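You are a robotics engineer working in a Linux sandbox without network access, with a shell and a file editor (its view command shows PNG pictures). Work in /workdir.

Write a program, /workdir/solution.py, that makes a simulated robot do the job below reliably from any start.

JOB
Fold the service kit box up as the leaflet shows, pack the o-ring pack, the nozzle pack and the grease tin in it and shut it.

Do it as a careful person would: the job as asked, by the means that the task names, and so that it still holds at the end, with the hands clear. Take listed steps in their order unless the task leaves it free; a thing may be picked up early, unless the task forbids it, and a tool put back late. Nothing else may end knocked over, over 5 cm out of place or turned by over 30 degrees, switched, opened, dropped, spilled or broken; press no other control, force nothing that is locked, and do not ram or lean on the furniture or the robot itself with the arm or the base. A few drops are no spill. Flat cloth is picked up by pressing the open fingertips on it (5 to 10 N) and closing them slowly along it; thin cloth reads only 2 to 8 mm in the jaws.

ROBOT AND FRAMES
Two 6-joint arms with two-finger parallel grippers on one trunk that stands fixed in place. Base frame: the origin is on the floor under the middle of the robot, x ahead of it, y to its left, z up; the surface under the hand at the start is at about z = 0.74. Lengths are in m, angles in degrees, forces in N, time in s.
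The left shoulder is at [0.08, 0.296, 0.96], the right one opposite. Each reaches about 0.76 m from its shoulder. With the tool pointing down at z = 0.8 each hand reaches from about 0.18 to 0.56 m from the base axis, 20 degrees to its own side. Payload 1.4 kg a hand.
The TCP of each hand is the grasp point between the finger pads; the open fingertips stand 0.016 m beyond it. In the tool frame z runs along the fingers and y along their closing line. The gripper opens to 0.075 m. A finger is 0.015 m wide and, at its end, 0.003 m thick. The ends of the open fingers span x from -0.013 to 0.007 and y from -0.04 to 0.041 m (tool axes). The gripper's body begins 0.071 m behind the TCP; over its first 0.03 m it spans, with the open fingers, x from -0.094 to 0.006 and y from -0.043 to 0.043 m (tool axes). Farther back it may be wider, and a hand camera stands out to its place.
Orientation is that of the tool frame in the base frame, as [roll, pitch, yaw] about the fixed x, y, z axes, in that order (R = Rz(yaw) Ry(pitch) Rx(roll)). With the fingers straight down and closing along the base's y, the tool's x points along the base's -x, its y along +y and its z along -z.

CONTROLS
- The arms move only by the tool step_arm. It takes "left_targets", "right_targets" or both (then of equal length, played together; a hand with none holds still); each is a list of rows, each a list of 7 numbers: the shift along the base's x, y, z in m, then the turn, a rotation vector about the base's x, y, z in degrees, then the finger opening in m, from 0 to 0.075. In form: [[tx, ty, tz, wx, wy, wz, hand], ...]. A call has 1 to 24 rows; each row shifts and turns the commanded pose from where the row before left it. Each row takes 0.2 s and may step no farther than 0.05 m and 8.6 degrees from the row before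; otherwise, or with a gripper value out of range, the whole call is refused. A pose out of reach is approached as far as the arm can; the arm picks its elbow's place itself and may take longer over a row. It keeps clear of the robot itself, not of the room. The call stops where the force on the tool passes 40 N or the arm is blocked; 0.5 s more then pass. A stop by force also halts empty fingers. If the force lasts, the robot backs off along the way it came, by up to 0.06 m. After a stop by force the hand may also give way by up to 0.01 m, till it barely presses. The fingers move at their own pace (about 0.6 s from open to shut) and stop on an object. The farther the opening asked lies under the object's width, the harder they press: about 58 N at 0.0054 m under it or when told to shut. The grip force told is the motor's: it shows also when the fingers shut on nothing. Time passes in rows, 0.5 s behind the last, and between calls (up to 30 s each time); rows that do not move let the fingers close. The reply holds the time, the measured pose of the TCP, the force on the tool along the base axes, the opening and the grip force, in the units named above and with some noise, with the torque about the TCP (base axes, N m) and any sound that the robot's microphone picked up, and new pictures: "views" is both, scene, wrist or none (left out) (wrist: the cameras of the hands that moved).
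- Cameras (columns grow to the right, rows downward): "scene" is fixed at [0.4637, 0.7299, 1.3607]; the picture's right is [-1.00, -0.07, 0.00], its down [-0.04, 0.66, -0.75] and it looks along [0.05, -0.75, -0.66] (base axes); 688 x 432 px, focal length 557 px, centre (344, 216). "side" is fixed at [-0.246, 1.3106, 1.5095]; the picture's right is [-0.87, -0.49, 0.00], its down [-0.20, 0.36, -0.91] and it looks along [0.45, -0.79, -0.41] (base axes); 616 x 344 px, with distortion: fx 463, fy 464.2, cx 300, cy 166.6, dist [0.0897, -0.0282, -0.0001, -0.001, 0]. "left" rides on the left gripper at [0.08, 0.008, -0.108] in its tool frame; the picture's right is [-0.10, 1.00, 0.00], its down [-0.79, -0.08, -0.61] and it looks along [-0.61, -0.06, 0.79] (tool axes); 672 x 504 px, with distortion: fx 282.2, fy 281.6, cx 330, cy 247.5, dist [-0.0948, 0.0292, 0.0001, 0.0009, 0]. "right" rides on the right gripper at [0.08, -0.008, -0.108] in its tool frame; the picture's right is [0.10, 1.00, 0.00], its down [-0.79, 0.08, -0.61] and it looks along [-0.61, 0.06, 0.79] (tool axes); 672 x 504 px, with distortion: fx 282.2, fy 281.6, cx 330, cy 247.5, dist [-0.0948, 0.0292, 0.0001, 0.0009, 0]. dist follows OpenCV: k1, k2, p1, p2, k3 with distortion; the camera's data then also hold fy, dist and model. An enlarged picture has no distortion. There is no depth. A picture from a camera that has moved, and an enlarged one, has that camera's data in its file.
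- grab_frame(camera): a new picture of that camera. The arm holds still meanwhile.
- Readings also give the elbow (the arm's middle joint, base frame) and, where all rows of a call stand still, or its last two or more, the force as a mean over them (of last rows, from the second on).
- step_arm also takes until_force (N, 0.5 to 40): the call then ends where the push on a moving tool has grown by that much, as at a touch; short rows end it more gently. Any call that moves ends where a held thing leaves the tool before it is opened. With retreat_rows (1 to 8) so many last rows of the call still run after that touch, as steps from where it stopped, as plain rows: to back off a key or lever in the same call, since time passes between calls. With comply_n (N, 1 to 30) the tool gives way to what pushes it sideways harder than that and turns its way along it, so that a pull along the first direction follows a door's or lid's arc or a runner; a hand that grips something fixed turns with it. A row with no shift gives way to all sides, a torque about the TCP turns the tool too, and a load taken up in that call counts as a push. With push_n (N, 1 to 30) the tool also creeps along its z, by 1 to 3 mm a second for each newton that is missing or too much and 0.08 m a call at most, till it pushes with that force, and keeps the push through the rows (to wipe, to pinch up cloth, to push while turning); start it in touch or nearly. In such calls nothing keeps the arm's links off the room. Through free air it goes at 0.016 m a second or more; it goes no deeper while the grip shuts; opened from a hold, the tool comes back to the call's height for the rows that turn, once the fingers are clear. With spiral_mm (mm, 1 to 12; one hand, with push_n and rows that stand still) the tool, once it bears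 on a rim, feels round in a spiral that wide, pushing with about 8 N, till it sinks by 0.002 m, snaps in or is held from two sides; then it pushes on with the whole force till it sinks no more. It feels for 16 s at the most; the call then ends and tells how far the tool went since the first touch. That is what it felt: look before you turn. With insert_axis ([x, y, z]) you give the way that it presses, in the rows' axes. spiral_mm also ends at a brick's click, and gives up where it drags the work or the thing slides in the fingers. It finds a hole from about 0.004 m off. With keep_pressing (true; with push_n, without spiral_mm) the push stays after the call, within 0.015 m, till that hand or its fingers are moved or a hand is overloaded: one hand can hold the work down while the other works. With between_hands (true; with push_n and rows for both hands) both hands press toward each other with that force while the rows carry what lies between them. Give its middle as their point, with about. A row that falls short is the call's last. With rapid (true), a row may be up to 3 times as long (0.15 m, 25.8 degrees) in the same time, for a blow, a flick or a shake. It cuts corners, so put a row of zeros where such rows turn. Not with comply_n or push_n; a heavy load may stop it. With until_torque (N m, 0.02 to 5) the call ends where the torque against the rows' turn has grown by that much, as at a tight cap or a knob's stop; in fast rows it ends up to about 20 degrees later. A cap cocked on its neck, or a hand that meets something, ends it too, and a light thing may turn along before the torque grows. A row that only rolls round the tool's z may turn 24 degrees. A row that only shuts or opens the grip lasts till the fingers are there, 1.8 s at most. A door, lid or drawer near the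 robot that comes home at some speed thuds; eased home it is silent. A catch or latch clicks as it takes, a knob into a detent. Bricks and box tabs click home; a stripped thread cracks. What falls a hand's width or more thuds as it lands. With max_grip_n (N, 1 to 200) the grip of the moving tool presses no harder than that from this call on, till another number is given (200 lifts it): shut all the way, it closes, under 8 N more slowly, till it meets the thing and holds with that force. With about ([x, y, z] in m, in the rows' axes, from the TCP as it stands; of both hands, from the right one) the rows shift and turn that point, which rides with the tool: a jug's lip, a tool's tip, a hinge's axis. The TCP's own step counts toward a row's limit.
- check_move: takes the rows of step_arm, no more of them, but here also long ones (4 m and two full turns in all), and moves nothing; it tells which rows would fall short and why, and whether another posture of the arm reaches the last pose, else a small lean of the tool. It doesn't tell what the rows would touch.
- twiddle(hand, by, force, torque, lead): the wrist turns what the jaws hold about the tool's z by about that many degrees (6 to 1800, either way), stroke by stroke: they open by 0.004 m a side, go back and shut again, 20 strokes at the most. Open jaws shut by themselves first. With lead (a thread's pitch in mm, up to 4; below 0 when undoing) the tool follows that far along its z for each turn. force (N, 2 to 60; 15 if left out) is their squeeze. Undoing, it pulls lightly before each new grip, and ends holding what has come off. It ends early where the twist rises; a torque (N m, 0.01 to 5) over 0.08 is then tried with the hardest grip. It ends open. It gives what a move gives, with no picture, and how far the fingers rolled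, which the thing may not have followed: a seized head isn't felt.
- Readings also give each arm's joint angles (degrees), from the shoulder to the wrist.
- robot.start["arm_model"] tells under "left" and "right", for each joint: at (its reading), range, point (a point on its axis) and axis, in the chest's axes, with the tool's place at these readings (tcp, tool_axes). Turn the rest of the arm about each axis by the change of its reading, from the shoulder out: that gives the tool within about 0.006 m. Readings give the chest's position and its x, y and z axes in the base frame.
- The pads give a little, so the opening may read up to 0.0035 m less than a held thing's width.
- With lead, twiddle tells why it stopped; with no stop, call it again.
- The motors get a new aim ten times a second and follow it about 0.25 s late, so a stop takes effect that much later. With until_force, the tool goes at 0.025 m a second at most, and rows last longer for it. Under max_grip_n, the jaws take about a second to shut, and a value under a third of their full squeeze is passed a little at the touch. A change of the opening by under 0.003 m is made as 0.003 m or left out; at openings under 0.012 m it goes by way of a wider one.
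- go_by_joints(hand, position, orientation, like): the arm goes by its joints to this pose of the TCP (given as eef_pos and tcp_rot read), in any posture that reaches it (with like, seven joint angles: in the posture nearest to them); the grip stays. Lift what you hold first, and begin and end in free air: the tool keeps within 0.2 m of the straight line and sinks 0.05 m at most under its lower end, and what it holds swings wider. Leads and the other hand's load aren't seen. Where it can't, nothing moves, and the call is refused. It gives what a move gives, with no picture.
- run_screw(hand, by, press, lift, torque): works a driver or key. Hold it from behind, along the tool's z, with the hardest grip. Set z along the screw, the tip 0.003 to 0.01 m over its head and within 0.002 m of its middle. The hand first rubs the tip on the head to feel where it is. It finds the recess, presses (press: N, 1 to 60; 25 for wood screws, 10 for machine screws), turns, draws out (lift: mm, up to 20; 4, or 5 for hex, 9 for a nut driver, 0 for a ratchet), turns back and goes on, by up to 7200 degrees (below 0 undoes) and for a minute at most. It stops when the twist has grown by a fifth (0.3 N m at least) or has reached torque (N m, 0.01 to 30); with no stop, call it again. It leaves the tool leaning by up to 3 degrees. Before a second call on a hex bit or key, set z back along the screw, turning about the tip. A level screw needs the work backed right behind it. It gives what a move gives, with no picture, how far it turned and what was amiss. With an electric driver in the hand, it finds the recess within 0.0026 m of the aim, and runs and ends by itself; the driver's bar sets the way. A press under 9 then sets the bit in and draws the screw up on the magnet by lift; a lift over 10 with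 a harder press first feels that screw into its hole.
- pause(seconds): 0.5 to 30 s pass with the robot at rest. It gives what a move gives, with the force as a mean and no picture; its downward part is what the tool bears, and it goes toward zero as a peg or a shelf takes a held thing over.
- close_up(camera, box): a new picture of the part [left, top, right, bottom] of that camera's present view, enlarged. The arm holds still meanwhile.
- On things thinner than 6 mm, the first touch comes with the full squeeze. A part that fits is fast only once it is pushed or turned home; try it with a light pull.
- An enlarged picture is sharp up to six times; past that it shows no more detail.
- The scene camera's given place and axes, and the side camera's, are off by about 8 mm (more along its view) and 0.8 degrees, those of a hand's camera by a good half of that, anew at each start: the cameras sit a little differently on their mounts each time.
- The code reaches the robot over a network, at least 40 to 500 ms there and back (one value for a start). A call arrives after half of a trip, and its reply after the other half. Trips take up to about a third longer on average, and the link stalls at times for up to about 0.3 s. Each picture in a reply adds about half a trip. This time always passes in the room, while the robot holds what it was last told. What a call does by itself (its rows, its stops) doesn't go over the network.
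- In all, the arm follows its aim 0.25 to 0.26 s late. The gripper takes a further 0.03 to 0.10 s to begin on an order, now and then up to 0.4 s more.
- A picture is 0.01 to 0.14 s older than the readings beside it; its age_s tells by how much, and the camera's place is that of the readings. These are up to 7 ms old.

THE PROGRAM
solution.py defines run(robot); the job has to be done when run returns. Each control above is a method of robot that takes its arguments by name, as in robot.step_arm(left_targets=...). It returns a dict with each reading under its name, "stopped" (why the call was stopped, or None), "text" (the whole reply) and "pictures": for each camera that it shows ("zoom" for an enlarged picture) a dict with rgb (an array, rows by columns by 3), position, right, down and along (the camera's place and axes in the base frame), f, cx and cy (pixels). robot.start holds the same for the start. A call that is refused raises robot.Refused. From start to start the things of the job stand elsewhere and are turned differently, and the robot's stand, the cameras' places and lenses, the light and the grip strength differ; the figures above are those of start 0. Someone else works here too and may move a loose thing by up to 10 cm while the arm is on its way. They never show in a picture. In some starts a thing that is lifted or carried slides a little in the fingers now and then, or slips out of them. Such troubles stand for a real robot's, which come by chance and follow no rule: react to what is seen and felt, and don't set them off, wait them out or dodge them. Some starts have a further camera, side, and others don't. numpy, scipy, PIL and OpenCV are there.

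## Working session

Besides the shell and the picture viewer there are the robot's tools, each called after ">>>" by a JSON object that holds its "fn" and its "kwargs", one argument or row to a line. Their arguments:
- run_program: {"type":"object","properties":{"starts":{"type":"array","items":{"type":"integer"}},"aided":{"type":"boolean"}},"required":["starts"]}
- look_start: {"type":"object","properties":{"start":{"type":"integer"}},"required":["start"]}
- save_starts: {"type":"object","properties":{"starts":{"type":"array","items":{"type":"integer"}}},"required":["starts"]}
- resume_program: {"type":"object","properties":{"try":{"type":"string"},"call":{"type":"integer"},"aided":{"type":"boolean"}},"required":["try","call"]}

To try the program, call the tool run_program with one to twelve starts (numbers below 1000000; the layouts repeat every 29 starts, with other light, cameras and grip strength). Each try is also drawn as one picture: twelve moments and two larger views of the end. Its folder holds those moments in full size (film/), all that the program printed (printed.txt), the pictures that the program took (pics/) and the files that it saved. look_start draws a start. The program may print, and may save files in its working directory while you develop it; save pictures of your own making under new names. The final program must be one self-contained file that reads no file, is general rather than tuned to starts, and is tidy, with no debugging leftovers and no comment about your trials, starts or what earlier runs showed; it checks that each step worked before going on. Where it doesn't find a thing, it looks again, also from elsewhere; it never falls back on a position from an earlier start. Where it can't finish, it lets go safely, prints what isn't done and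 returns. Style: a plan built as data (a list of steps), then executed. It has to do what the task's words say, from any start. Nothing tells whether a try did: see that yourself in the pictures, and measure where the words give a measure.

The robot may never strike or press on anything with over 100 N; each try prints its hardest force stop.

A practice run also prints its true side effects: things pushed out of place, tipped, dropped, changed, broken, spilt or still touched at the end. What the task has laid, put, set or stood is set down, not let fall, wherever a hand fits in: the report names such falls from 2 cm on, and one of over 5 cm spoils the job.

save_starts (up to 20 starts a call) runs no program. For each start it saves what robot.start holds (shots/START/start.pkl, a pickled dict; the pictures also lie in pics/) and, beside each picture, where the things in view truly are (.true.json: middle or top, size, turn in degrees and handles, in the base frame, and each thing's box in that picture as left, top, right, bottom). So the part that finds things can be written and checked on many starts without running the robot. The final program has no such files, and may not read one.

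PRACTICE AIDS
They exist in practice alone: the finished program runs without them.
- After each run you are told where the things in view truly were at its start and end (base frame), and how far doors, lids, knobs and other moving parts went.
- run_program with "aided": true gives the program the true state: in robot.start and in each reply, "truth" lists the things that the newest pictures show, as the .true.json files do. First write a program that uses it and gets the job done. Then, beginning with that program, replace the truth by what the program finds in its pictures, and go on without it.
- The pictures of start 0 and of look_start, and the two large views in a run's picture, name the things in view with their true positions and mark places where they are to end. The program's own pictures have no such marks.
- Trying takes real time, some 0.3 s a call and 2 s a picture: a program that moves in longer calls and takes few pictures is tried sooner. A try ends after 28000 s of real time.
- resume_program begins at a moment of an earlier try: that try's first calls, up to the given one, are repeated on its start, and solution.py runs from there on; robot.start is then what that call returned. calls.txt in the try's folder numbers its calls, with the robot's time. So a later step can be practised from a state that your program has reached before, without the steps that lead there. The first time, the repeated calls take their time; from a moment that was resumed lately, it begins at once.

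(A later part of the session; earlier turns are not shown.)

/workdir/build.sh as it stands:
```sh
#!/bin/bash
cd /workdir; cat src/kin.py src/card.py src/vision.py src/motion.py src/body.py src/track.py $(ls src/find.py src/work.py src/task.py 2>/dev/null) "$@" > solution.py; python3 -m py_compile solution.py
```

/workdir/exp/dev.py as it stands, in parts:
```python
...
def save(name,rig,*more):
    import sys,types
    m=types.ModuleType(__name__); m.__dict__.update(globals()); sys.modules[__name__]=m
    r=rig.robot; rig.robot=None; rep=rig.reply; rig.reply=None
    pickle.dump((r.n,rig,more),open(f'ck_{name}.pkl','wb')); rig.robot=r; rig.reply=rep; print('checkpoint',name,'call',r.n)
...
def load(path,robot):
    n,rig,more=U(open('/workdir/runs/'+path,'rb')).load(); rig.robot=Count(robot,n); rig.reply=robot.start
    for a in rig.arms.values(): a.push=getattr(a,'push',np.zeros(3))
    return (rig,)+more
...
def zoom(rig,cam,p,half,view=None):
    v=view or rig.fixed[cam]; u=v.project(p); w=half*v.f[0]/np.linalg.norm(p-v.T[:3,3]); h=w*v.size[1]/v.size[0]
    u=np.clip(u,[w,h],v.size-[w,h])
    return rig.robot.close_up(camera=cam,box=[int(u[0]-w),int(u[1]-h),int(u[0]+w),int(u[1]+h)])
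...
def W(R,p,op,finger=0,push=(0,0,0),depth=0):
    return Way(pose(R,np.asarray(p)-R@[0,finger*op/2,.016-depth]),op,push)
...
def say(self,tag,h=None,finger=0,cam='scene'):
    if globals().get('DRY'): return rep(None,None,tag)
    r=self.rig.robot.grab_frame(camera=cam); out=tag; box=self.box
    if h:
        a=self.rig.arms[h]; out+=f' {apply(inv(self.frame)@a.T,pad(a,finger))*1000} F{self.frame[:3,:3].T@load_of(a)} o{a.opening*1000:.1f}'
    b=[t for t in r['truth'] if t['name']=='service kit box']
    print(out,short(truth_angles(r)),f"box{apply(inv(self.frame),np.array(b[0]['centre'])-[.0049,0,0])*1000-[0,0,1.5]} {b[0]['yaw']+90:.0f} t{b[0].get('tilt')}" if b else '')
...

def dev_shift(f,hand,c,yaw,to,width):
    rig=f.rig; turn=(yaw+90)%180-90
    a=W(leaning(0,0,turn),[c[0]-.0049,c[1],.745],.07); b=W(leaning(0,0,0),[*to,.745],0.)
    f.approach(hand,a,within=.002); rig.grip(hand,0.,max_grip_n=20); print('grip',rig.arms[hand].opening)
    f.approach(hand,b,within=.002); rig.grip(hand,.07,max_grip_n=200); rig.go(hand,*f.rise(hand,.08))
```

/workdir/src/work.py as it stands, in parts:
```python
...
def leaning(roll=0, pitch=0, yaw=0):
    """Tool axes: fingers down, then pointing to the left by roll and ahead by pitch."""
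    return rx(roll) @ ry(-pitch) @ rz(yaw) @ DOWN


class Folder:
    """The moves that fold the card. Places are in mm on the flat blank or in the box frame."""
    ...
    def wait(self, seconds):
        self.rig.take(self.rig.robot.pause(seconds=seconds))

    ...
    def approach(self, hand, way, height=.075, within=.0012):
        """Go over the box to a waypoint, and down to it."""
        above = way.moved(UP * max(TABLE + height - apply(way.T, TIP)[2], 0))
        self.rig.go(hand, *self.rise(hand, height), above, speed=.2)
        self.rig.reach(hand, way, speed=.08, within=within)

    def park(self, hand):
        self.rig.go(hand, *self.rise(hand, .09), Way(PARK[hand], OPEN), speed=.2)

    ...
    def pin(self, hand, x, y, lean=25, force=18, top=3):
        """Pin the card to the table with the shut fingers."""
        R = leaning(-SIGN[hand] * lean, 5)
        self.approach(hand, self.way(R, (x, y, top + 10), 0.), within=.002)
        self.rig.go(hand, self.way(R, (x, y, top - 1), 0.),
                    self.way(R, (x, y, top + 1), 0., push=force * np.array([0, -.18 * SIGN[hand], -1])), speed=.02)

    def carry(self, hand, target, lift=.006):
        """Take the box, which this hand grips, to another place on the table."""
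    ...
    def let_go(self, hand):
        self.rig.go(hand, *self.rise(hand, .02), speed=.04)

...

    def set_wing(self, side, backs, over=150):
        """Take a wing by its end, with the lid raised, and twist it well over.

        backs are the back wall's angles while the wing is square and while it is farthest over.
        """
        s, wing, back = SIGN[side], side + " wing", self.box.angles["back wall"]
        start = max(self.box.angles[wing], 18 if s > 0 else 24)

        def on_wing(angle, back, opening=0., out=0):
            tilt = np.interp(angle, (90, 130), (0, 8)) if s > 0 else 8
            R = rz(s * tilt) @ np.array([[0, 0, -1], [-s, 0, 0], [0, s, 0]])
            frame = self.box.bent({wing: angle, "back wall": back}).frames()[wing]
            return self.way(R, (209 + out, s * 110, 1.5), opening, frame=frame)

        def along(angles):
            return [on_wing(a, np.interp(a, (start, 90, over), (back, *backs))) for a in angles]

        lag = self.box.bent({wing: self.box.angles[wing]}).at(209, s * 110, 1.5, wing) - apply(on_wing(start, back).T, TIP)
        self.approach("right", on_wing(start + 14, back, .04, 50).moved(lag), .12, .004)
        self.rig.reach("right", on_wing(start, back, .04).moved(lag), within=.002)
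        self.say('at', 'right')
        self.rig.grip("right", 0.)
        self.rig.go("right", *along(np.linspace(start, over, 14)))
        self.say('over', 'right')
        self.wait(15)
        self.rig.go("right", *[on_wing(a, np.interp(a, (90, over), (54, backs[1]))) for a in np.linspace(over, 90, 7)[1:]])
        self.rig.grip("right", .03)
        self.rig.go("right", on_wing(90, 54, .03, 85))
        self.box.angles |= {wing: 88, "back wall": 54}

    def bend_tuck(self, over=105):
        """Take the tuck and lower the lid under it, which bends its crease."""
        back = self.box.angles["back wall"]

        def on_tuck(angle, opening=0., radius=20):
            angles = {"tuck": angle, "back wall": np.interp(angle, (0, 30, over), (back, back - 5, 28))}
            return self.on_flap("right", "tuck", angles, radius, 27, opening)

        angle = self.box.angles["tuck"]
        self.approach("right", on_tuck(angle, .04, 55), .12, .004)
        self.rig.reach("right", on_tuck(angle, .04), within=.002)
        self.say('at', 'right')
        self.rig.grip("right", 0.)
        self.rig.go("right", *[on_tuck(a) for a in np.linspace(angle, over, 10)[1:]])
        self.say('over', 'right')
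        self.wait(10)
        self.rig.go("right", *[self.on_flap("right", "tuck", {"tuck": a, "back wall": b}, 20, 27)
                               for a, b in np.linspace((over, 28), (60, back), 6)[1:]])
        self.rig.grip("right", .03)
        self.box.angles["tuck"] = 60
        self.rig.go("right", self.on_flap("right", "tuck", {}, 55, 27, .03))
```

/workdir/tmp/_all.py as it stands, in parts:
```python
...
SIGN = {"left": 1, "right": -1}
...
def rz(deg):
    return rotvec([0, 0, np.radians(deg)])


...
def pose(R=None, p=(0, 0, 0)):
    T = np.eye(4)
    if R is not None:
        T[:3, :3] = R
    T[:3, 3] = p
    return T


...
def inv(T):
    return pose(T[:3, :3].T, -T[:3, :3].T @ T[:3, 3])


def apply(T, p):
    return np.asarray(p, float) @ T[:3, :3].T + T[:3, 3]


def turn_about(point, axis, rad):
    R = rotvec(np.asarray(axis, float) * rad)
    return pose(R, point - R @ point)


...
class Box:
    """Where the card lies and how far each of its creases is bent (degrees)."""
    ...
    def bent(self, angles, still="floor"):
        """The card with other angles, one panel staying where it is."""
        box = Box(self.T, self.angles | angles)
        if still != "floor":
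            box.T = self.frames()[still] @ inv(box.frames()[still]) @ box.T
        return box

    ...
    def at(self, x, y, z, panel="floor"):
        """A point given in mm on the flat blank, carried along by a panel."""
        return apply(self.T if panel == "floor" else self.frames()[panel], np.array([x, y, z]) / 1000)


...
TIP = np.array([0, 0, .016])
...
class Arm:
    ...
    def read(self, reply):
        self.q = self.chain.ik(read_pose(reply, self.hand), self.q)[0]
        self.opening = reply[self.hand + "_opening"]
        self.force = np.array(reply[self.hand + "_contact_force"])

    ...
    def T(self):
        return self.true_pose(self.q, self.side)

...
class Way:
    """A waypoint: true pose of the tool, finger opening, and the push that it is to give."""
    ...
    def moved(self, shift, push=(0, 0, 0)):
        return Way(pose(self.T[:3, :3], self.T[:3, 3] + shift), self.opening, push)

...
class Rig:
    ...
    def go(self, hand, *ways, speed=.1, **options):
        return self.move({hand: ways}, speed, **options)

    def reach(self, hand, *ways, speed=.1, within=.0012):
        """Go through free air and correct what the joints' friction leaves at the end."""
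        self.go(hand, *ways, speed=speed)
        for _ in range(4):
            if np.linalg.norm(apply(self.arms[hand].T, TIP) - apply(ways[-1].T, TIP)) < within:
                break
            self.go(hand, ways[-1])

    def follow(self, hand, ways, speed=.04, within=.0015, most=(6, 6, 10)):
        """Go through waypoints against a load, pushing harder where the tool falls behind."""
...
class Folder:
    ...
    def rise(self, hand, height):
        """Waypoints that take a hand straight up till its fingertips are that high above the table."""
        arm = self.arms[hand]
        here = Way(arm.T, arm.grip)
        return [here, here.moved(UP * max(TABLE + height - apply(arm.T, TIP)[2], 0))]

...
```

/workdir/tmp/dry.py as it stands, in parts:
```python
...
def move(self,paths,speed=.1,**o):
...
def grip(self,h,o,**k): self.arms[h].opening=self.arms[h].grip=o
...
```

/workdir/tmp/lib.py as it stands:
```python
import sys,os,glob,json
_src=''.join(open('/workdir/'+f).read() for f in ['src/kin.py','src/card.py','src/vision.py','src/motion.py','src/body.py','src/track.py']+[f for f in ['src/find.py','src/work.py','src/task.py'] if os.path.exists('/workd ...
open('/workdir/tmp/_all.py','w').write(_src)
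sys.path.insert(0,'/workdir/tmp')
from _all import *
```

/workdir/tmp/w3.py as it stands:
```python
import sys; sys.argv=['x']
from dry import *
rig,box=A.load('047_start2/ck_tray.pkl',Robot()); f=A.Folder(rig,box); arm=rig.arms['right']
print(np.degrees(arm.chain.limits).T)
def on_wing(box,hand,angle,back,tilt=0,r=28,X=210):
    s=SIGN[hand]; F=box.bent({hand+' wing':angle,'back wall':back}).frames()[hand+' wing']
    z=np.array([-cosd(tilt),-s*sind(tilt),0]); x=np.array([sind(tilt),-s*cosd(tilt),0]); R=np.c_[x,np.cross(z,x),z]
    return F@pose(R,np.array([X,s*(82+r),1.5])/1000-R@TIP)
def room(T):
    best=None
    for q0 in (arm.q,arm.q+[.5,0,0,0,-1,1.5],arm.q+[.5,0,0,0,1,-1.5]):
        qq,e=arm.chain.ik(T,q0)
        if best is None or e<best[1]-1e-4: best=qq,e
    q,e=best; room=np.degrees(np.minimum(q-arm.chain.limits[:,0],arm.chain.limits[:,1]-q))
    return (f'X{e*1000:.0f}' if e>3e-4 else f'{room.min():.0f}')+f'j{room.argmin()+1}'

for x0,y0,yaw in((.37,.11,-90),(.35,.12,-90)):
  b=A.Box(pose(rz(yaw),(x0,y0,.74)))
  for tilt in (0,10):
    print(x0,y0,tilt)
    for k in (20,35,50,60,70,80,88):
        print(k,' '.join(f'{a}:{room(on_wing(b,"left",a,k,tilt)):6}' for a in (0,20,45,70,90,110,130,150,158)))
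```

```bash
cd /workdir; python3 - <<'E'
s=open('src/work.py').read()
i=s.index('    def set_wing('); j=s.index('    def bend_tuck(')
s=s[:i]+'''    def on_front(self, opening=0., tip=0):
        """Waypoint astride the finished front wall, the box being tipped over its foot."""
        return self.way(leaning(), (0, 65.6, 24), opening, frame=self.tipping(tip) @ self.frame)

    def tipping(self, angle):
        return turn_about(self.box.at(-70.6, 0, 0), -self.box.T[:3, 1], np.radians(angle))

    def on_wing(self, side, angle, back, opening=0., out=0, tip=0, push=0):
        """Waypoint that takes a wing by its end, the fingers pointing along its crease."""
        s, wing = SIGN[side], side + " wing"
        frames = self.box.bent({wing: angle, "back wall": back}).frames()
        R = rz(s * 10) @ np.array([[0, 0, -1], [-s, 0, 0], [0, s, 0]])
        way = self.way(R, (209 + out, s * 110, 1.5), opening, frame=self.tipping(tip) @ frames[wing])
        way.push = push * frames["lid"][:3, :3] @ (1, 0, 1)
        return way

    def take_wing(self, side, angle, tip=0):
        back, now = self.box.angles["back wall"], self.box.angles[side + " wing"]
        lag = apply(self.on_wing(side, now, back, tip=tip).T, TIP) - apply(self.on_wing(side, angle, back, tip=tip).T, TIP)
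        self.approach("right", self.on_wing(side, angle + 14, back, .04, 50, tip).moved(lag), .12, .004)
        self.rig.reach("right", self.on_wing(side, angle, back, .04, 0, tip).moved(lag), within=.002)
        self.say('at', 'right')
        self.rig.grip("right", 0.)

    def raise_back(self):
        """Tip the box till a finger fits under a wing, and hold the lid up while the box goes down."""
        self.rig.go("left", *[self.on_front(tip=a) for a in (7, 14, 20)])
        self.take_wing("left", 0, 20)
        steps = np.linspace(0, 1, 9)[1:]
        self.rig.move({"left": [self.on_front(tip=20 - 20 * t) for t in steps],
                       "right": [self.on_wing("left", 0, 32 * t, tip=20 - 20 * t, push=2) for t in steps]})
        self.box.angles["back wall"] = 32

    def set_wing(self, side, start, high, over=150):
        """Twist the gripped wing well over, while the back wall goes up to high."""
        back = self.box.angles["back wall"]
        angles = np.linspace(start, over, 14)
        self.rig.go("right", *[self.on_wing(side, a, np.interp(a, (start, 90, over), (back, 48, high)), push=1) for a in angles])
        self.say('over', 'right')
        self.wait(15)
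        self.rig.go("right", *[self.on_wing(side, a, b) for a, b in np.linspace((over, high), (88, 43), 7)[1:]])
        self.rig.grip("right", .03)
        self.rig.go("right", self.on_wing(side, 88, 43, .03, 85))
        self.box.angles |= {side + " wing": 88, "back wall": 43}

'''+s[j:]
s=s.replace("(back, back - 5, 28)","(back, back - 5, 22)").replace("(over, 28), (60","(over, 22), (60")
open('src/work.py','w').write(s)
E
cat > exp/e34.py <<'E'
def run(robot):
    rig,box=load('047_start2/ck_tray.pkl',robot); f=Folder(rig,box)
    f.approach('left',f.on_front(.035)); rig.grip('left',0.); f.carry('left',pose(rz(-90),(.37,.11,.74)),.003); f.look('look')
    f.raise_back(); f.say('raised','right'); f.say('','left')
    save('raised',rig,f.box)
    f.set_wing('left',0,74); f.say('far'); f.look('look')
    f.take_wing('right',24); f.set_wing('right',24,55); f.say('near'); f.look('look')
    save('wings',rig,f.box)
    f.bend_tuck(); f.say('tuck'); f.park('right'); rig.grip('left',.035); f.park('left'); f.look('look')
    save('tuck',rig,f.box)
E
cd tmp; python3 dry.py exp/e34.py 2>&1 | grep -v '^ ' | tail -22 | tr '\n' ';'; cd ..; ./build.sh exp/dev.py exp/e34.py
```

```text
Traceback (most recent call last):;_all.Unreachable: right hand at [ 0.5 -0.1  0.9], joints [  2.  71.  43.  86.  21. -35.];
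```

```bash
cd /workdir/tmp; python3 - <<'E'
s=open('w2.py').read()
s=s[:s.index('for x0,y0,yaw')]+'''
for x0,y0 in((.37,.11),(.355,.12)):
  f.box=A.Box(pose(rz(-90),(x0,y0,.74)))
  for tip in (12,16,20):
    for back in (0,12):
      print(x0,y0,tip,back,' '.join(f'{a}/{o}:{room(f.on_wing("left",a,back,0,o,tip).T):6}' for a in (0,20,35) for o in (0,30,50)))
  for back in (36,43,50):
      print('near',back,' '.join(f'{a}/{o}:{room(f.on_wing("right",a,back,0,o).T):6}' for a in (10,24,38) for o in (0,50,85)))
'''
open('w3.py','w').write(s)
E
python3 w3.py
```

```text
[[-148.  -88.    2.  -88.    2. -118.]
 [ 173.  118.  175.   88.  178.  118.]]
0.37 0.11 12 0 0/0:1j4    0/30:X53j4  0/50:X83j4  20/0:14j5   20/30:1j4    20/50:X43j4  35/0:16j5   35/30:15j4   35/50:6j4   
0.37 0.11 12 12 0/0:20j4   0/30:10j4   0/50:2j4    20/0:25j4   20/30:15j4   20/50:9j4    35/0:27j5   35/30:22j4   35/50:16j4  
0.37 0.11 16 0 0/0:12j4   0/30:X15j4  0/50:X50j4  20/0:17j5   20/30:9j4    20/50:0j4    35/0:20j5   35/30:19j4   35/50:11j4  
0.37 0.11 16 12 0/0:20j4   0/30:11j4   0/50:5j4    20/0:23j4   20/30:15j4   20/50:9j4    35/0:28j4   35/30:20j4   35/50:15j4  
0.37 0.11 20 0 0/0:17j4   0/30:5j4    0/50:X17j4  20/0:21j5   20/30:12j4   20/50:5j4    35/0:23j5   35/30:20j4   35/50:13j4  
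0.37 0.11 20 12 0/0:19j4   0/30:11j4   0/50:5j4    20/0:20j4   20/30:13j4   20/50:8j4    35/0:24j4   35/30:18j4   35/50:13j4  
near 36 10/0:2j3    10/50:X27j6  10/85:X71j6  24/0:7j3    24/50:8j6    24/85:X10j6  38/0:14j3   38/50:15j3   38/85:12j6  
near 43 10/0:5j6    10/50:X10j6  10/85:X38j6  24/0:15j3   24/50:13j6   24/85:6j6    38/0:22j3   38/50:23j3   38/85:20j6  
near 50 10/0:7j6    10/50:2j6    10/85:X13j6  24/0:22j6   24/50:17j6   24/85:12j6   38/0:31j3   38/50:30j6   38/85:26j6  
0.355 0.12 12 0 0/0:11j5   0/30:X9j4   0/50:X75j4  20/0:14j5   20/30:12j4   20/50:3j4    35/0:16j5   35/30:16j5   35/50:15j4  
0.355 0.12 12 12 0/0:22j5   0/30:18j4   0/50:11j4   20/0:25j5   20/30:23j4   20/50:17j4   35/0:28j5   35/30:27j5   35/50:23j4  
0.355 0.12 16 0 0/0:14j5   0/30:9j4    0/50:X1j4   20/0:17j5   20/30:18j5   20/50:10j4   35/0:20j5   35/30:20j5   35/50:19j4  
0.355 0.12 16 12 0/0:26j5   0/30:19j4   0/50:13j4   20/0:29j5   20/30:22j4   20/50:16j4   35/0:32j5   35/30:26j4   35/50:21j4  
0.355 0.12 20 0 0/0:18j5   0/30:15j4   0/50:7j4    20/0:21j5   20/30:21j4   20/50:13j4   35/0:24j5   35/30:24j5   35/50:20j4  
0.355 0.12 20 12 0/0:26j4   0/30:18j4   0/50:13j4   20/0:27j4   20/30:20j4   20/50:15j4   35/0:30j4   35/30:23j4   35/50:19j4  
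near 36 10/0:0j3    10/50:X5j6   10/85:X45j6  24/0:6j3    24/50:6j3    24/85:4j6    38/0:12j3   38/50:13j3   38/85:16j3  
near 43 10/0:8j3    10/50:3j6    10/85:X16j6  24/0:14j3   24/50:16j3   24/85:12j6   38/0:21j3   38/50:22j3   38/85:25j3  
near 50 10/0:11j6   10/50:6j6    10/85:2j6    24/0:24j3   24/50:21j6   24/85:17j6   38/0:31j3   38/50:32j3   38/85:31j6  
```

```bash
cd /workdir; sed -i 's/angle + 14, back, .04, 50, tip/angle + 14, back, .04, 42, tip/; s/self.take_wing("left", 0, 20)/self.take_wing("left", 18, 20)/; s/self.on_wing("left", 0, 32 \* t/self.on_wing("left", 18, 32 * t/' src/work.py; sed -i "s/(.37,.11,.74)/(.365,.12,.74)/; s/set_wing('left',0,74)/set_wing('left',18,74)/; s/'right',24/'right',27/g" exp/e34.py; cd tmp; python3 dry.py exp/e34.py 2>&1 | grep -v '^ ' | tail -22 | tr '\n' ';'; cd ..; ./build.sh exp/dev.py exp/e34.py
```

```text
at ;raised ;over ;far ;at board=23(rightf+);over ;near ;at ;over ;tuck ;end ;time 74.60000000000005;
```

>>> {"fn": "resume_program", "kwargs": {
  "try": "047_start2",
  "call": 434,
  "aided": true
}}

```text
start 2: the program crashed; ended at 892 s after 27 calls; force stops 0; side effects: kit mailer front is still touched; kit mailer inner is still touched; picture: runs/050_start2/film.png
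truly, at the start (base frame, m): service kit box middle [0.372, -0.001, 0.741], turned -94.0 degrees; o-ring pack middle [0.488, 0.232, 0.749], turned -163.0 degrees; service kit box inside top [0.374, -0.001, 0.743], turned -94.0 degrees; nozzle pack middle [0.469, -0.18, 0.749], turned 25.0 degrees; grease tin middle [0.334, -0.26, 0.749], turned -130.0 degrees; service kit box right front ear middle [0.27, -0.103, 0.741], turned to -0.0 degrees (shut 90.0, open 0.0); service kit box left front ear middle [0.286, 0.115, 0.741], turned to -0.0 degrees (shut 90.0, open 0.0); service kit box right side middle [0.364, -0.11, 0.741], turned to 0.0 degrees (shut 90.0, open 0.0); service kit box left side middle [0.38, 0.108, 0.741], turned to 0.0 degrees (shut 90.0, open 0.0); service kit box front wall middle [0.281, 0.006, 0.741], turned to -0.0 degrees (shut 90.0, open 0.0); service kit box wall top middle [0.255, 0.008, 0.741], turned to -0.0 degrees (shut 90.0, open 0.0); service kit box inner wall middle [0.23, 0.01, 0.741], turned to 0.0 degrees (shut 90.0, open 0.0); service kit box left back ear middle [0.471, 0.101, 0.741], turned to 0.0 degrees (shut 90.0, open 0.0); service kit box right back ear middle [0.455, -0.116, 0.741], turned to 0.0 degrees (shut 90.0, open 0.0); service kit box back wall middle [0.464, -0.008, 0.741], turned to -0.0 degrees (shut 90.0, open 0.0); service kit box left lid wing middle [0.56, 0.084, 0.741], turned to 0.0 degrees (shut 90.0, open 0.0)
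truly, at the end (base frame, m): service kit box middle [0.372, 0.12, 0.742], turned -180.0 degrees; o-ring pack middle [0.501, 0.298, 0.749], turned 180.0 degrees; service kit box inside top [0.372, 0.118, 0.744], turned -180.0 degrees; nozzle pack middle [0.443, -0.3, 0.749], turned 0.0 degrees; grease tin middle [0.317, -0.298, 0.749], turned -130.0 degrees; service kit box wall top middle [0.372, 0.185, 0.788], turned to 83.0 degrees (shut 90.0, open 0.0); service kit box inner wall middle [0.372, 0.182, 0.766], turned to 97.6 degrees (shut 90.0, open 0.0); service kit box front wall middle [0.372, 0.188, 0.766], turned to 90.0 degrees (shut 90.0, open 0.0); service kit box right front ear middle [0.313, 0.185, 0.766], turned to 89.6 degrees (shut 90.0, open 0.0); service kit box left front ear middle [0.43, 0.186, 0.766], turned to 89.6 degrees (shut 90.0, open 0.0); service kit box right lid wing middle [0.274, -0.048, 0.796], turned to 0.8 degrees (shut 90.0, open 0.0); service kit box lid flap middle [0.373, -0.117, 0.834], turned to -1.4 degrees (shut 90.0, open 0.0); service kit box right side middle [0.285, 0.119, 0.765], turned to 88.9 degrees (shut 90.0, open 0.0); service kit box left side middle [0.459, 0.12, 0.766], turned to 88.9 degrees (shut 90.0, open 0.0); service kit box lid middle [0.373, -0.045, 0.795], turned to -0.0 degrees (shut 90.0, open 0.0); service kit box right back ear middle [0.311, 0.053, 0.765], turned to 88.5 degrees (shut 90.0, open 0.0)
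truly, parts that move: service kit box right front ear turns from 90 (shut) to 0 (open) degrees: -0 at the start, -0 to 89.6 on the way, 89.6 at the end; service kit box left front ear turns from 90 (shut) to 0 (open) degrees: -0 at the start, -0 to 89.6 on the way, 89.6 at the end; service kit box right side turns from 90 (shut) to 0 (open) degrees: 0 at the start, 0 to 88.9 on the way, 88.9 at the end; service kit box left side turns from 90 (shut) to 0 (open) degrees: 0 at the start, 0 to 88.9 on the way, 88.9 at the end; service kit box front wall turns from 90 (shut) to 0 (open) degrees: -0 at the start, -0 to 90.5 on the way, 90 at the end; service kit box wall top turns from 90 (shut) to 0 (open) degrees: -0 at the start, -0 to 83.1 on the way, 83 at the end; service kit box inner wall turns from 90 (shut) to 0 (open) degrees: 0 at the start, 0 to 98 on the way, 97.6 at the end; service kit box left back ear turns from 90 (shut) to 0 (open) degrees: 0 at the start, 0 to 88.6 on the way, 88.6 at the end
look box[365.1 119. ] -90.0 FW=90 WT=83 IW=98 LS=89 LFE=94 LBE=89 RS=89 RFE=90 RBE=88
at [ 110.6 -191.7   96.8] F[-0.1 -0.   0.1] o40.3 WT=83 IW=98 FW=90 RS=89 LS=89 RBE=88 LBE=89 box[-1.   6.  23.5] 270 t20
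raised [ 114.1 -188.6   87.6] F[-0.6  1.6  1.3] o1.8 WT=83 IW=98 FW=90 LW=17 RS=89 LS=89 L=9 RBE=88 LBE=89 BW=21 box[ 3.  -2.   5.5] 270 t2
 [ 2.5 65.3 25.7] F[-0.4 -0.1 -1.3] o8.7 WT=83 IW=98 FW=90 LW=17 RS=89 LS=89 L=9 RBE=88 LBE=89 BW=21 box[ 4.  -2.   5.5] 270 t2
checkpoint raised call 450
over [ 57.2 -93.7 141.4] F[0.4 0.9 1.1] o1.8 WT=83 IW=98 FW=90 LW=148 T=-5 L=11 RS=89 LS=89 LBE=89 BW=64 RBE=88 box[1.  2.  1.5] -89 t0
far WT=83 IW=98 FW=90 RS=89 LS=89 LW=88 RBE=88 LBE=89 BW=30 box[2.  1.  0.5] -90 t1
look box[367.1 120. ] -89.4 FW=90 WT=83 IW=98 BW=30 LS=89 LFE=94 LBE=89 LW=88 RS=89 RFE=90 RBE=88
Traceback (most recent call last):
  File "solution.py", line 1202, in run
    f.take_wing('right',27); f.set_wing('right',27,55); f.say('near'); f.look('look')
    ~~~~~~~~~~~^^^^^^^^^^^^
  File "solution.py", line 1014, in take_wing
    self.rig.reach("right", self.on_wing(side, angle, back, .04, 0, tip).moved(lag), within=.002)
    ~~~~~~~~~~~~~~^^^^^^^^^^^^^^^^^^^^^^^^^^^^^^^^^^^^^^^^^^^^^^^^^^^^^^^^^^^^^^^^^^^^^^^^^^^^^^^
  File "solution.py", line 430, in reach
    self.go(hand, *ways, speed=speed)
    ~~~~~~~^^^^^^^^^^^^^^^^^^^^^^^^^^
  File "solution.py", line 426, in go
    return self.move({hand: ways}, speed, **options)
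           ~~~~~~~~~^^^^^^^^^^^^^^^^^^^^^^^^^^^^^^^^
  File "solution.py", line 404, in move
    plans = {hand: self.arms[hand].rows_along(ways) for hand, ways in paths.items()}
                   ~~~~~~~~~~~~~~~~~~~~~~~~~~^^^^^^
  File "solution.py", line 350, in rows_along
    aims, side = self.aims_along(steps)
                 ~~~~~~~~~~~~~~~^^^^^^^
  File "solution.py", line 328, in aims_along
    q = self.joints_for(way.T, q)
  File "solution.py", line 312, in joints_for
    raise Unreachable(f"{self.hand} hand at {T[:3, 3].round(3)}, joints {np.degrees(q).round()}")
<run_path>.Unreachable: right hand at [ 0.3 -0.1  0.8], joints [ 32.  -0. 172. -37.  50. -99.]
```

```bash
cd /workdir/tmp; python3 - <<'E'
s=open('w2.py').read()
s=s[:s.index('for x0,y0,yaw')]+'''
for x0,y0,yaw in((.395,.12,-90),(.395,.15,-90),(.41,.15,-90),(.395,.12,-100),(.395,.12,-80)):
  f.box=A.Box(pose(rz(yaw),(x0,y0,.74)))
  for back in (28,36):
      print(x0,y0,yaw,back,' '.join(f'{a}/{o}:{room(f.on_wing("right",a,back,0,o).T):6}' for a,o in ((15,0),(25,0),(39,42),(39,85),(88,85),(150,0))),room(f.on_wing("right",150,55).T),room(f.on_wing("right",150,70).T),room(f.on_wing("right",150,78).T))
'''
open('w3.py','w').write(s)
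E
python3 w3.py
```

```text
[[-148.  -88.    2.  -88.    2. -118.]
 [ 173.  118.  175.   88.  178.  118.]]
0.395 0.12 -90 28 15/0:4j3    25/0:6j3    39/42:12j3   39/85:5j6    88/85:37j5   150/0:31j5   41j4 22j4 8j4
0.395 0.12 -90 36 15/0:7j6    25/0:13j3   39/42:20j3   39/85:13j6   88/85:46j3   150/0:39j5   41j4 22j4 8j4
0.395 0.15 -90 28 15/0:7j3    25/0:10j3   39/42:13j3   39/85:14j3   88/85:39j3   150/0:32j5   41j4 19j4 X5j4
0.395 0.15 -90 36 15/0:13j6   25/0:17j3   39/42:22j3   39/85:22j6   88/85:47j3   150/0:40j5   41j4 19j4 X5j4
0.41 0.15 -90 28 15/0:10j3   25/0:13j3   39/42:16j3   39/85:15j6   88/85:39j5   150/0:32j5   39j4 16j4 X23j4
0.41 0.15 -90 36 15/0:11j6   25/0:20j3   39/42:25j3   39/85:20j6   88/85:49j5   150/0:40j5   39j4 16j4 X23j4
0.395 0.12 -100 28 15/0:X16j3  25/0:1j3    39/42:1j3    39/85:1j3    88/85:23j3   150/0:35j5   52j4 29j4 14j4
0.395 0.12 -100 36 15/0:6j3    25/0:10j3   39/42:13j3   39/85:14j3   88/85:34j3   150/0:44j5   52j4 29j4 14j4
0.395 0.12 -80 28 15/0:X72j6  25/0:X35j6  39/42:X34j6  39/85:X88j6  88/85:22j6   150/0:31j5   28j4 13j4 0j4
0.395 0.12 -80 36 15/0:X61j6  25/0:X22j6  39/42:X6j6   39/85:X46j6  88/85:33j6   150/0:37j4   28j4 13j4 0j4
```

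```bash
cd /workdir; sed -i 's/(back, 48, high)), push=1)/(back, 48, high)), push=2.5)/; s/(88, 43), 7)/(88, 38), 7)/; s/88, 43, .03, 85/88, 38, .03, 85/; s/88, "back wall": 43/88, "back wall": 38/' src/work.py
cat > exp/e34.py <<'E'
def run(robot):
    rig,box=load('050_start2/ck_raised.pkl',robot); f=Folder(rig,box)
    f.set_wing('left',18,76); f.say('far')
    f.carry('left',pose(rz(-90),(.40,.14,.74)),.003); f.look('look')
    f.take_wing('right',27); f.set_wing('right',27,68); f.say('near')
    f.carry('left',pose(rz(-90),(.38,.11,.74)),.003); f.look('look')
    save('wings',rig,f.box)
    f.bend_tuck(); f.say('tuck'); f.park('right'); rig.grip('left',.035); f.park('left'); f.look('look')
    save('tuck',rig,f.box)
E
cd tmp; python3 dry.py exp/e34.py 2>&1 | grep -v '^ ' | tail -22 | tr '\n' ';'; cd ..; ./build.sh exp/dev.py exp/e34.py
```

```text
over ;far ;at ;over ;near ;at ;over ;tuck ;end ;time 60.60000000000003;
```

>>> {"fn": "resume_program", "kwargs": {
  "try": "050_start2",
  "call": 450,
  "aided": true
}}

```text
start 2: the program ran to its end; ended at 971 s after 43 calls; force stops 0; side effects: none; picture: runs/051_start2/film.png
truly, at the start (base frame, m): service kit box middle [0.372, -0.001, 0.741], turned -94.0 degrees; o-ring pack middle [0.488, 0.232, 0.749], turned -163.0 degrees; service kit box inside top [0.374, -0.001, 0.743], turned -94.0 degrees; nozzle pack middle [0.469, -0.18, 0.749], turned 25.0 degrees; grease tin middle [0.334, -0.26, 0.749], turned -130.0 degrees; service kit box right front ear middle [0.27, -0.103, 0.741], turned to -0.0 degrees (shut 90.0, open 0.0); service kit box left front ear middle [0.286, 0.115, 0.741], turned to -0.0 degrees (shut 90.0, open 0.0); service kit box right side middle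 [0.364, -0.11, 0.741], turned to 0.0 degrees (shut 90.0, open 0.0); service kit box left side middle [0.38, 0.108, 0.741], turned to 0.0 degrees (shut 90.0, open 0.0); service kit box front wall middle [0.281, 0.006, 0.741], turned to -0.0 degrees (shut 90.0, open 0.0); service kit box wall top middle [0.255, 0.008, 0.741], turned to -0.0 degrees (shut 90.0, open 0.0); service kit box inner wall middle [0.23, 0.01, 0.741], turned to 0.0 degrees (shut 90.0, open 0.0); service kit box left back ear middle [0.471, 0.101, 0.741], turned to 0.0 degrees (shut 90.0, open 0.0); service kit box right back ear middle [0.455, -0.116, 0.741], turned to 0.0 degrees (shut 90.0, open 0.0); service kit box back wall middle [0.464, -0.008, 0.741], turned to -0.0 degrees (shut 90.0, open 0.0); service kit box left lid wing middle [0.56, 0.084, 0.741], turned to 0.0 degrees (shut 90.0, open 0.0)
truly, at the end (base frame, m): service kit box middle [0.383, 0.114, 0.741], turned 180.0 degrees; o-ring pack middle [0.501, 0.298, 0.749], turned 180.0 degrees; service kit box inside top [0.383, 0.112, 0.743], turned 180.0 degrees; nozzle pack middle [0.443, -0.3, 0.749], turned 0.0 degrees; grease tin middle [0.317, -0.298, 0.749], turned -130.0 degrees; service kit box wall top middle [0.383, 0.18, 0.787], turned to 82.9 degrees (shut 90.0, open 0.0); service kit box front wall middle [0.383, 0.183, 0.764], turned to 89.4 degrees (shut 90.0, open 0.0); service kit box inner wall middle [0.383, 0.176, 0.765], turned to 96.1 degrees (shut 90.0, open 0.0); service kit box lid flap middle [0.382, -0.099, 0.855], turned to 59.2 degrees (shut 90.0, open 0.0); service kit box right side middle [0.296, 0.114, 0.764], turned to 88.9 degrees (shut 90.0, open 0.0); adjusting knob middle [0.405, -0.57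, 0.853], turned -90.0 degrees; service kit box left front ear middle [0.442, 0.179, 0.765], turned to 89.6 degrees (shut 90.0, open 0.0); folded work t-shirt middle [0.378, 0.553, 0.769], turned -89.0 degrees; folded work t-shirt middle [0.385, 0.556, 0.749], turned -91.0 degrees; service kit box right lid wing middle [0.299, -0.039, 0.817], turned to 87.9 degrees (shut 90.0, open 0.0); service kit box lid middle [0.382, -0.046, 0.802], turned to -0.1 degrees (shut 90.0, open 0.0)
truly, parts that move: service kit box right front ear turns from 90 (shut) to 0 (open) degrees: -0 at the start, -0 to -0 on the way, -0 at the end; service kit box left front ear turns from 90 (shut) to 0 (open) degrees: -0 at the start, -0 to 89.6 on the way, 89.6 at the end; service kit box right side turns from 90 (shut) to 0 (open) degrees: 0 at the start, 0 to 89 on the way, 88.9 at the end; service kit box left side turns from 90 (shut) to 0 (open) degrees: 0 at the start, 0 to 89 on the way, 88.9 at the end; service kit box front wall turns from 90 (shut) to 0 (open) degrees: -0 at the start, -0 to 90.5 on the way, 89.4 at the end; service kit box wall top turns from 90 (shut) to 0 (open) degrees: -0 at the start, -0 to 83.4 on the way, 82.9 at the end; service kit box inner wall turns from 90 (shut) to 0 (open) degrees: 0 at the start, 0 to 98 on the way, 96.1 at the end; service kit box left back ear turns from 90 (shut) to 0 (open) degrees: 0 at the start, 0 to 88.6 on the way, 88.5 at the end
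over [ 58.8 -87.2 146.5] F[0.5 2.  1.5] o1.8 WT=83 IW=97 FW=90 LW=148 T=-5 L=7 RS=89 LS=89 LBE=89 BW=68 RBE=88 box[4.  2.  3.5] -89 t1
far WT=83 IW=98 FW=90 RS=89 LS=89 LW=88 RBE=88 LBE=89 BW=33 box[4.  0.  1.5] -90 t1
look box[402.1 141. ] -89.4 FW=90 WT=83 IW=98 BW=33 LS=89 LFE=94 LBE=89 LW=88 RS=89 RFE=90 RBE=88
at [-110.1 -187.9   76.7] F[ 1.1  2.  -1.6] o38.9 WT=83 IW=98 FW=90 RS=89 LS=89 RBE=88 LBE=89 BW=32 box[0.  1.  1.5] -89 t1
over [ -61.6 -104.8  138.9] F[0.7 0.7 3. ] o1.8 WT=83 IW=97 FW=90 RW=147 T=-4 RS=89 LS=89 RBE=88 LW=88 BW=64 box[-1.9  5.   1.5] 269 t1
near WT=83 IW=98 FW=90 RS=89 LS=89 RW=88 RBE=88 LBE=88 BW=34 box[-1.   4.  -0.5] -90 t0
look box[378.1 115. ] -90.6 FW=90 WT=83 IW=98 BW=32 LS=89 LFE=94 LBE=88 LW=88 RS=89 RFE=90 RBE=88 RW=88
checkpoint wings call 476
at [   0.8 -232.6  106.6] F[-0.1  0.2 -0.5] o38.9 WT=83 IW=98 FW=90 RS=89 LS=89 RW=88 LW=88 RBE=88 LBE=88 box[ 0.  -1.  -0.5] 270 t0
over [   3.  -216.3   86.9] F[-0.2 -0.5 -1.5] o2.1 WT=83 IW=98 FW=90 T=104 RW=88 LW=88 RS=89 LS=89 RBE=88 BW=23 box[ 0.  -1.  -0.5] -90 t0
tuck WT=83 IW=98 FW=90 T=59 RS=89 LS=89 RW=88 LW=88 RBE=88 LBE=88 box[ 0.  -1.  -0.5] 270 t0
look box[378.1 114. ] -90.6 FW=89 WT=83 IW=96 BW=32 T=59 LS=89 LFE=94 LBE=88 LW=88 RS=89 RFE=90 RBE=88 RW=88
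checkpoint tuck call 493
```

```bash
cd /workdir; cat >> src/work.py <<'E'

    def on_lid(self, lid, back=90, push=0, clear=6, press=0):
        """The inner fingertip on the outside of the lid, the outer one over its crease."""
        F = inv(self.frame) @ self.box.bent({"lid": lid, "back wall": back}).frames()["lid"]
        R = leaning(min(np.interp(back, (35, 60), (76, 68)), 180 - lid - back - clear), 5)
        force = push * (F[:3, 2] + .3 * F[:3, 0] * (lid > 0)) + press * np.array([0, .25, -1])
        return self.way(R, apply(F, (.19, 0, 0)) * 1000, np.interp(back, (35, 70), (.03, .071)), 1, force)

    def lower_lid(self):
        """Push the back wall upright and the lid down till its wings are in, and hold it there."""
        lid, back = self.box.angles["lid"], self.box.angles["back wall"]
        start = self.on_lid(lid, back - 5)
        self.approach("right", start.moved(-.075 * start.T[:3, 2]), .12, .004)
        self.rig.go("right", start, self.on_lid(lid, back))
        self.rig.go("right", *[self.on_lid(lid, b, 1.7) for b in np.linspace(back, 90, 8)[1:]], speed=.08)
        self.say('upright', 'right', 1)
        for a in (20, 38, 48, 58):
            self.rig.follow("right", [self.on_lid(a, 90, 2.8)], .05, .003, (3, 3, 3))
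            self.say(f'lid{a}', 'right', 1)
        self.rig.go("right", self.on_lid(60, 90, 2, 0), self.on_lid(60, 90, 0, -2, 15), speed=.03)
        self.say('pressed', 'right', -1)
        self.box.angles |= {"lid": 62, "back wall": 90}

    def on_tuck(self, angle, lid, out=0):
        """The left hand's shut fingers on the outside of the tuck."""
        F = inv(self.frame) @ self.box.bent({"tuck": angle, "lid": lid}).frames()["tuck"]
        push = .15 * max(angle - self.box.angles["tuck"], 0)
        return self.way(leaning(-45, 5), apply(F, (.2706, 0, -.001 - out / 1000)) * 1000, 0., 0, push * F[:3, 2])

    def tuck_in(self):
        angle, lid = self.box.angles["tuck"], self.box.angles["lid"]
        here = Way(self.arms["left"].T, 0.)
        self.rig.go("left", here, here.moved(-.04 * here.T[:3, 2]), self.on_tuck(angle, lid, 25), self.on_tuck(angle, lid, 5))
        self.say('near', 'left')
        for a, b in ((angle + 12, lid + 2), (88, 66), (102, 68), (103, 74)):
            self.rig.follow("left", [self.on_tuck(a, b)], .03, .002, (3, 5, 5))
            self.say(f'tuck{a} {b} want{apply(inv(self.frame)@self.on_tuck(a,b).T,TIP)*1000}', 'left')
        self.rig.go("right", *[self.on_lid(a, 90, 0, -1, 15) for a in (66, 72, 78, 83)], speed=.04)
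        self.say('down', 'right', 1)
        self.rig.go("left", Way(self.arms["left"].T, 0.), self.on_tuck(90, 74, 30))
        self.rig.go("right", self.on_lid(90, 90, 0, 0, 12), self.on_lid(90, 90, 0, 5, 12), speed=.04)
        self.say('shut', 'right', 1)
E
cat > exp/e36.py <<'E'
def run(robot):
    rig,box=load('051_start2/ck_tuck.pkl',robot); f=Folder(rig,box)
    f.pin('left',0,66,50,15,48); f.say('pin','left')
    f.lower_lid(); f.look('look'); zoom(rig,'scene',f.box.at(0,0,40),.13); zoom(rig,'side',f.box.at(0,0,40),.13)
    save('lowered',rig,f.box)
    f.tuck_in(); f.park('left'); f.let_go('right'); f.park('right'); f.look('look'); f.wait(30); f.look('look');  zoom(rig,'scene',f.box.at(0,0,40),.13)
E
cd tmp; python3 dry.py exp/e36.py 2>&1 | grep -v '^ ' | tail -22 | tr '\n' ';'; cd ..; ./build.sh exp/dev.py exp/e36.py
```

```text
pin ;upright table=14(rightrail) joint right=10(5);lid20 ;lid38 ;lid48 ;lid58 ;pressed ;near ;tuck71.2 64 want[ 0.  68.  84.7] ;tuck88 66 want[ 0.  62.9 74.6] ;tuck102 68 want[ 0.  57.5 67.4] ;tuck103 74 want[ 0.  58.5 54. ] ;down ;Traceback (most recent call last):;_all.Unreachable: right hand at [0.4 0.1 0.8], joints [48. 87.  2. 88. 95. 46.];
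```

```bash
cd /workdir; python3 - <<'E'
s=open('exp/dev.py').read()
s=s.replace("def dev_shift(f,hand,c,yaw,to,width):","def dev_shift(f,hand,c,yaw,to,width,z=.745,op=.07):").replace("[*to,.745],0.)","[*to,z],0.)").replace("rig.grip(hand,.07,max_grip_n=200)","rig.grip(hand,op,max_grip_n=200)").replace("f.approach(hand,b,within=.002)","f.approach(hand,b,.16 if z>.746 else .075,within=.002)")
open('exp/dev.py','w').write(s)
E
cat > exp/e36.py <<'E'
def run(robot):
    rig,box=load('051_start2/ck_tuck.pkl',robot); f=Folder(rig,box)
    f.approach('left',f.on_front(.035)); rig.grip('left',0.); f.carry('left',pose(rz(-90),(.36,.01,.74)),.003); rig.grip('left',.035); f.look('look')
    P=lambda x,y: apply(f.frame,(x/1000,y/1000,0))[:2]
    dev_shift(f,'left',(.501,.298),0,P(32,25),45,.748,.053); f.park('left')
    dev_shift(f,'right',(.443,-.30),0,P(27,-29),36,.748,.044); rig.go('right',*f.rise('right',.16))
    f.approach('right',W(leaning(),[.312,-.298,.9],.07),.16)
    dev_shift(f,'right',(.317,-.298),0,P(-46,-2),47,.748,.055); rig.go('right',*f.rise('right',.16)); f.park('right'); f.look('look'); zoom(rig,'scene',f.box.at(0,0,40),.13)
    save('packed',rig,f.box)
    f.pin('left',0,66,50,15,48); f.say('pin','left')
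    f.lower_lid(); f.look('look'); zoom(rig,'scene',f.box.at(0,0,40),.13); zoom(rig,'side',f.box.at(0,0,40),.13)
    save('lowered',rig,f.box)
    f.tuck_in(); f.park('left'); f.let_go('right'); f.park('right'); f.look('look'); f.wait(30); f.look('look');  zoom(rig,'scene',f.box.at(0,0,40),.13)
E
cd tmp; python3 dry.py exp/e36.py 2>&1 | grep -v '^ ' | tail -22 | tr '\n' ';'; cd ..; ./build.sh exp/dev.py exp/e36.py
```

```text
grip 0.0;grip 0.0;grip 0.0;pin joint left=10(4) joint right=8(4);upright table=14(rightrail) joint right=9(4);lid20 ;lid38 ;lid48 ;lid58 ;pressed ;near ;tuck71.2 64 want[ 0.  68.  84.7] ;tuck88 66 want[ 0.  62.9 74.6] ;tuck102 68 want[-0.  57.5 67.4] ;tuck103 74 want[ 0.  58.5 54. ] ;down ;shut ;end ;time 121.20000000000012;
```

>>> {"fn": "resume_program", "kwargs": {
  "try": "051_start2",
  "call": 493,
  "aided": true
}}

```text
start 2: the program ran to its end; ended at 1160 s after 102 calls; force stops 0; side effects: none; picture: runs/052_start2/film.png
truly, at the start (base frame, m): service kit box middle [0.372, -0.001, 0.741], turned -94.0 degrees; o-ring pack middle [0.488, 0.232, 0.749], turned -163.0 degrees; service kit box inside top [0.374, -0.001, 0.743], turned -94.0 degrees; nozzle pack middle [0.469, -0.18, 0.749], turned 25.0 degrees; grease tin middle [0.334, -0.26, 0.749], turned -130.0 degrees; service kit box right front ear middle [0.27, -0.103, 0.741], turned to -0.0 degrees (shut 90.0, open 0.0); service kit box left front ear middle [0.286, 0.115, 0.741], turned to -0.0 degrees (shut 90.0, open 0.0); service kit box right side middle [0.364, -0.11, 0.741], turned to 0.0 degrees (shut 90.0, open 0.0); service kit box left side middle [0.38, 0.108, 0.741], turned to 0.0 degrees (shut 90.0, open 0.0); service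 kit box front wall middle [0.281, 0.006, 0.741], turned to -0.0 degrees (shut 90.0, open 0.0); service kit box wall top middle [0.255, 0.008, 0.741], turned to -0.0 degrees (shut 90.0, open 0.0); service kit box inner wall middle [0.23, 0.01, 0.741], turned to 0.0 degrees (shut 90.0, open 0.0); service kit box left back ear middle [0.471, 0.101, 0.741], turned to 0.0 degrees (shut 90.0, open 0.0); service kit box right back ear middle [0.455, -0.116, 0.741], turned to 0.0 degrees (shut 90.0, open 0.0); service kit box back wall middle [0.464, -0.008, 0.741], turned to -0.0 degrees (shut 90.0, open 0.0); service kit box left lid wing middle [0.56, 0.084, 0.741], turned to 0.0 degrees (shut 90.0, open 0.0)
truly, at the end (base frame, m): service kit box middle [0.362, 0.013, 0.741], turned -179.0 degrees; o-ring pack middle [0.393, 0.038, 0.752], turned -179.0 degrees; service kit box inside top [0.362, 0.011, 0.743], turned -179.0 degrees; nozzle pack middle [0.388, -0.02, 0.752], turned 0.0 degrees; grease tin middle [0.317, 0.008, 0.752], turned -129.0 degrees; adjusting knob middle [0.405, -0.57, 0.853], turned -90.0 degrees; folded work t-shirt middle [0.378, 0.553, 0.769], turned -89.0 degrees; service kit box wall top middle [0.362, 0.079, 0.787], turned to 84.0 degrees (shut 90.0, open 0.0); service kit box right front ear middle [0.304, 0.078, 0.764], turned to 89.6 degrees (shut 90.0, open 0.0); folded work t-shirt middle [0.385, 0.556, 0.749], turned -91.0 degrees; service kit box front wall middle [0.362, 0.082, 0.764], turned to 89.4 degrees (shut 90.0, open 0.0); service kit box inner wall middle [0.362, 0.075, 0.765], turned to 95.0 degrees (shut 90.0, open 0.0); service kit box lid flap middle [0.362, 0.071, 0.762], turned to 84.9 degrees (shut 90.0, open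 0.0); service kit box right back ear middle [0.302, -0.054, 0.764], turned to 89.4 degrees (shut 90.0, open 0.0); service kit box back wall middle [0.363, -0.057, 0.764], turned to 88.1 degrees (shut 90.0, open 0.0); service kit box left back ear middle [0.424, -0.053, 0.764], turned to 89.5 degrees (shut 90.0, open 0.0)
truly, parts that move: service kit box right front ear turns from 90 (shut) to 0 (open) degrees: -0 at the start, -0 to 90 on the way, 89.6 at the end; service kit box left front ear turns from 90 (shut) to 0 (open) degrees: -0 at the start, -0 to 90 on the way, 89.6 at the end; service kit box right side turns from 90 (shut) to 0 (open) degrees: 0 at the start, 0 to 89.6 on the way, 89.6 at the end; service kit box left side turns from 90 (shut) to 0 (open) degrees: 0 at the start, 0 to 89.6 on the way, 89.6 at the end; service kit box front wall turns from 90 (shut) to 0 (open) degrees: -0 at the start, -0 to 90.5 on the way, 89.4 at the end; service kit box wall top turns from 90 (shut) to 0 (open) degrees: -0 at the start, -0 to 84 on the way, 84 at the end; service kit box inner wall turns from 90 (shut) to 0 (open) degrees: 0 at the start, 0 to 97.8 on the way, 95 at the end; service kit box left back ear turns from 90 (shut) to 0 (open) degrees: 0 at the start, 0 to 92.6 on the way, 89.5 at the end
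oint packed call 536
pin [-2.6 67.  47. ] F[  0.2  -2.8 -14.6] o0.0 WT=83 FW=89 IW=96 RFE=90 LFE=90 RS=89 LS=89 RBE=88 LBE=85 BW=32 T=59 box[ 0.   0.  -0.5] -89 t0
upright [ -0.2 -69.6 125.1] F[-0.3  0.5 -0.5] o71.5 WT=83 L=6 FW=89 IW=96 RFE=90 LFE=90 BW=87 RW=88 LW=88 T=59 RBE=89 box[ 0.   0.  -0.5] -89 t0
lid20 [ -0.7 -44.1 119.4] F[ 0.5  2.2 -1. ] o71.5 WT=83 L=20 FW=89 IW=96 RFE=90 BW=91 LFE=90 RBE=90 RW=88 LBE=90 LW=88 box[0.  0.  0.5] -89 t0
lid38 [ -1.1 -21.6 109.3] F[ 0.5  1.6 -1.4] o71.5 WT=84 L=38 FW=89 IW=95 RFE=90 BW=91 LFE=90 RW=88 RBE=90 LBE=90 LW=88 box[ 0.   0.  -0.5] -89 t0
lid48 [ -0.4 -12.2  99.7] F[ 0.6 -0.1 -1.2] o71.5 WT=84 L=48 FW=89 IW=95 RFE=90 BW=90 LFE=90 T=59 RBE=90 RW=88 LBE=90 box[ 0.   0.  -0.5] -89 t0
lid58 [ 0.  -3.3 90.3] F[ 0.3  0.1 -1.9] o71.5 WT=84 L=57 FW=89 IW=95 T=59 RFE=90 BW=90 LFE=90 RBE=90 RW=88 LBE=90 box[ 0.   0.  -0.5] -89 t0
pressed [ -1.9 -63.7  48.5] F[  0.6   3.7 -14.5] o70.8 WT=84 L=58 FW=89 IW=95 T=59 BW=91 RFE=90 LFE=90 RBE=90 LBE=90 RW=88 box[ 0.   0.  -0.5] -89 t0
look box[357.1  12. ] -89.4 FW=89 WT=84 IW=95 BW=91 L=58 T=59 LS=89 LFE=90 LBE=90 LW=88 RS=89 RFE=90 RBE=90 RW=88
checkpoint lowered call 565
near [ -1.7  68.9 106.4] F[0.2 0.5 0.6] o0.0 T=59 L=57 BW=91 WT=84 RBE=90 LBE=90 RW=88 FW=89 IW=95 LW=88 RFE=90 box[ 0.   0.  -0.5] -89 t0
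tuck71.2 59.7 want[-0.  65.7 93.4] [-1.9 65.7 92.4] F[ 0.6 -1.6 -1. ] o0.0 T=72 L=59 WT=84 BW=91 FW=89 IW=95 RBE=90 LBE=90 RW=88 LW=88 RFE=90 box[ 0.   1.  -0.5] -89 t0
tuck88 66 want[-0.  63.7 73.2] [ 2.1 62.9 73.7] F[-0.1 -2.  -0.8] o0.0 T=86 L=68 WT=84 FW=89 IW=95 BW=90 LFE=90 RFE=90 RBE=90 LBE=90 RW=88 box[ 0.   1.  -0.5] -89 t0
tuck102 68 want[-0.  58.1 66.1] [-0.9 56.  66.8] F[ 0.3 -3.9 -0.5] o0.0 T=102 WT=84 L=74 IW=95 FW=89 BW=89 RFE=90 LFE=90 RBE=90 LBE=90 RW=88 box[ 0.   1.  -0.5] -89 t0
tuck103 74 want[-0.  59.  52.7] [-1.3 57.2 53.9] F[ 0.6 -5.1 -0.8] o0.0 WT=84 T=102 IW=95 FW=89 L=81 BW=88 RFE=90 LFE=90 RBE=89 LBE=90 RW=88 box[ 0.   1.  -0.5] -89 t0
down [-0.8  6.4 56. ] F[  0.1   3.5 -14.5] o71.3 WT=84 T=91 L=86 IW=95 FW=89 BW=86 LFE=90 RFE=90 RBE=89 LBE=89 RW=88 box[ 0.   0.  -0.5] -89 t0
shut [-0.7 11.3 43. ] F[ 0.2  2.2 -9.4] o71.3 L=92 WT=84 BW=91 FW=89 IW=95 T=88 RBE=93 RFE=90 LBE=93 LFE=90 RW=88 box[ 0.   1.  -0.5] -89 t0
look box[357.1  13. ] -89.4 FW=89 WT=84 IW=95 BW=88 L=58 T=85 LS=89 LFE=90 LBE=90 LW=88 RS=89 RFE=90 RBE=89 RW=88
look box[357.1  13. ] -89.4 FW=89 WT=84 IW=95 BW=88 L=58 T=85 LS=89 LFE=90 LBE=90 LW=88 RS=89 RFE=90 RBE=89 RW=88
```

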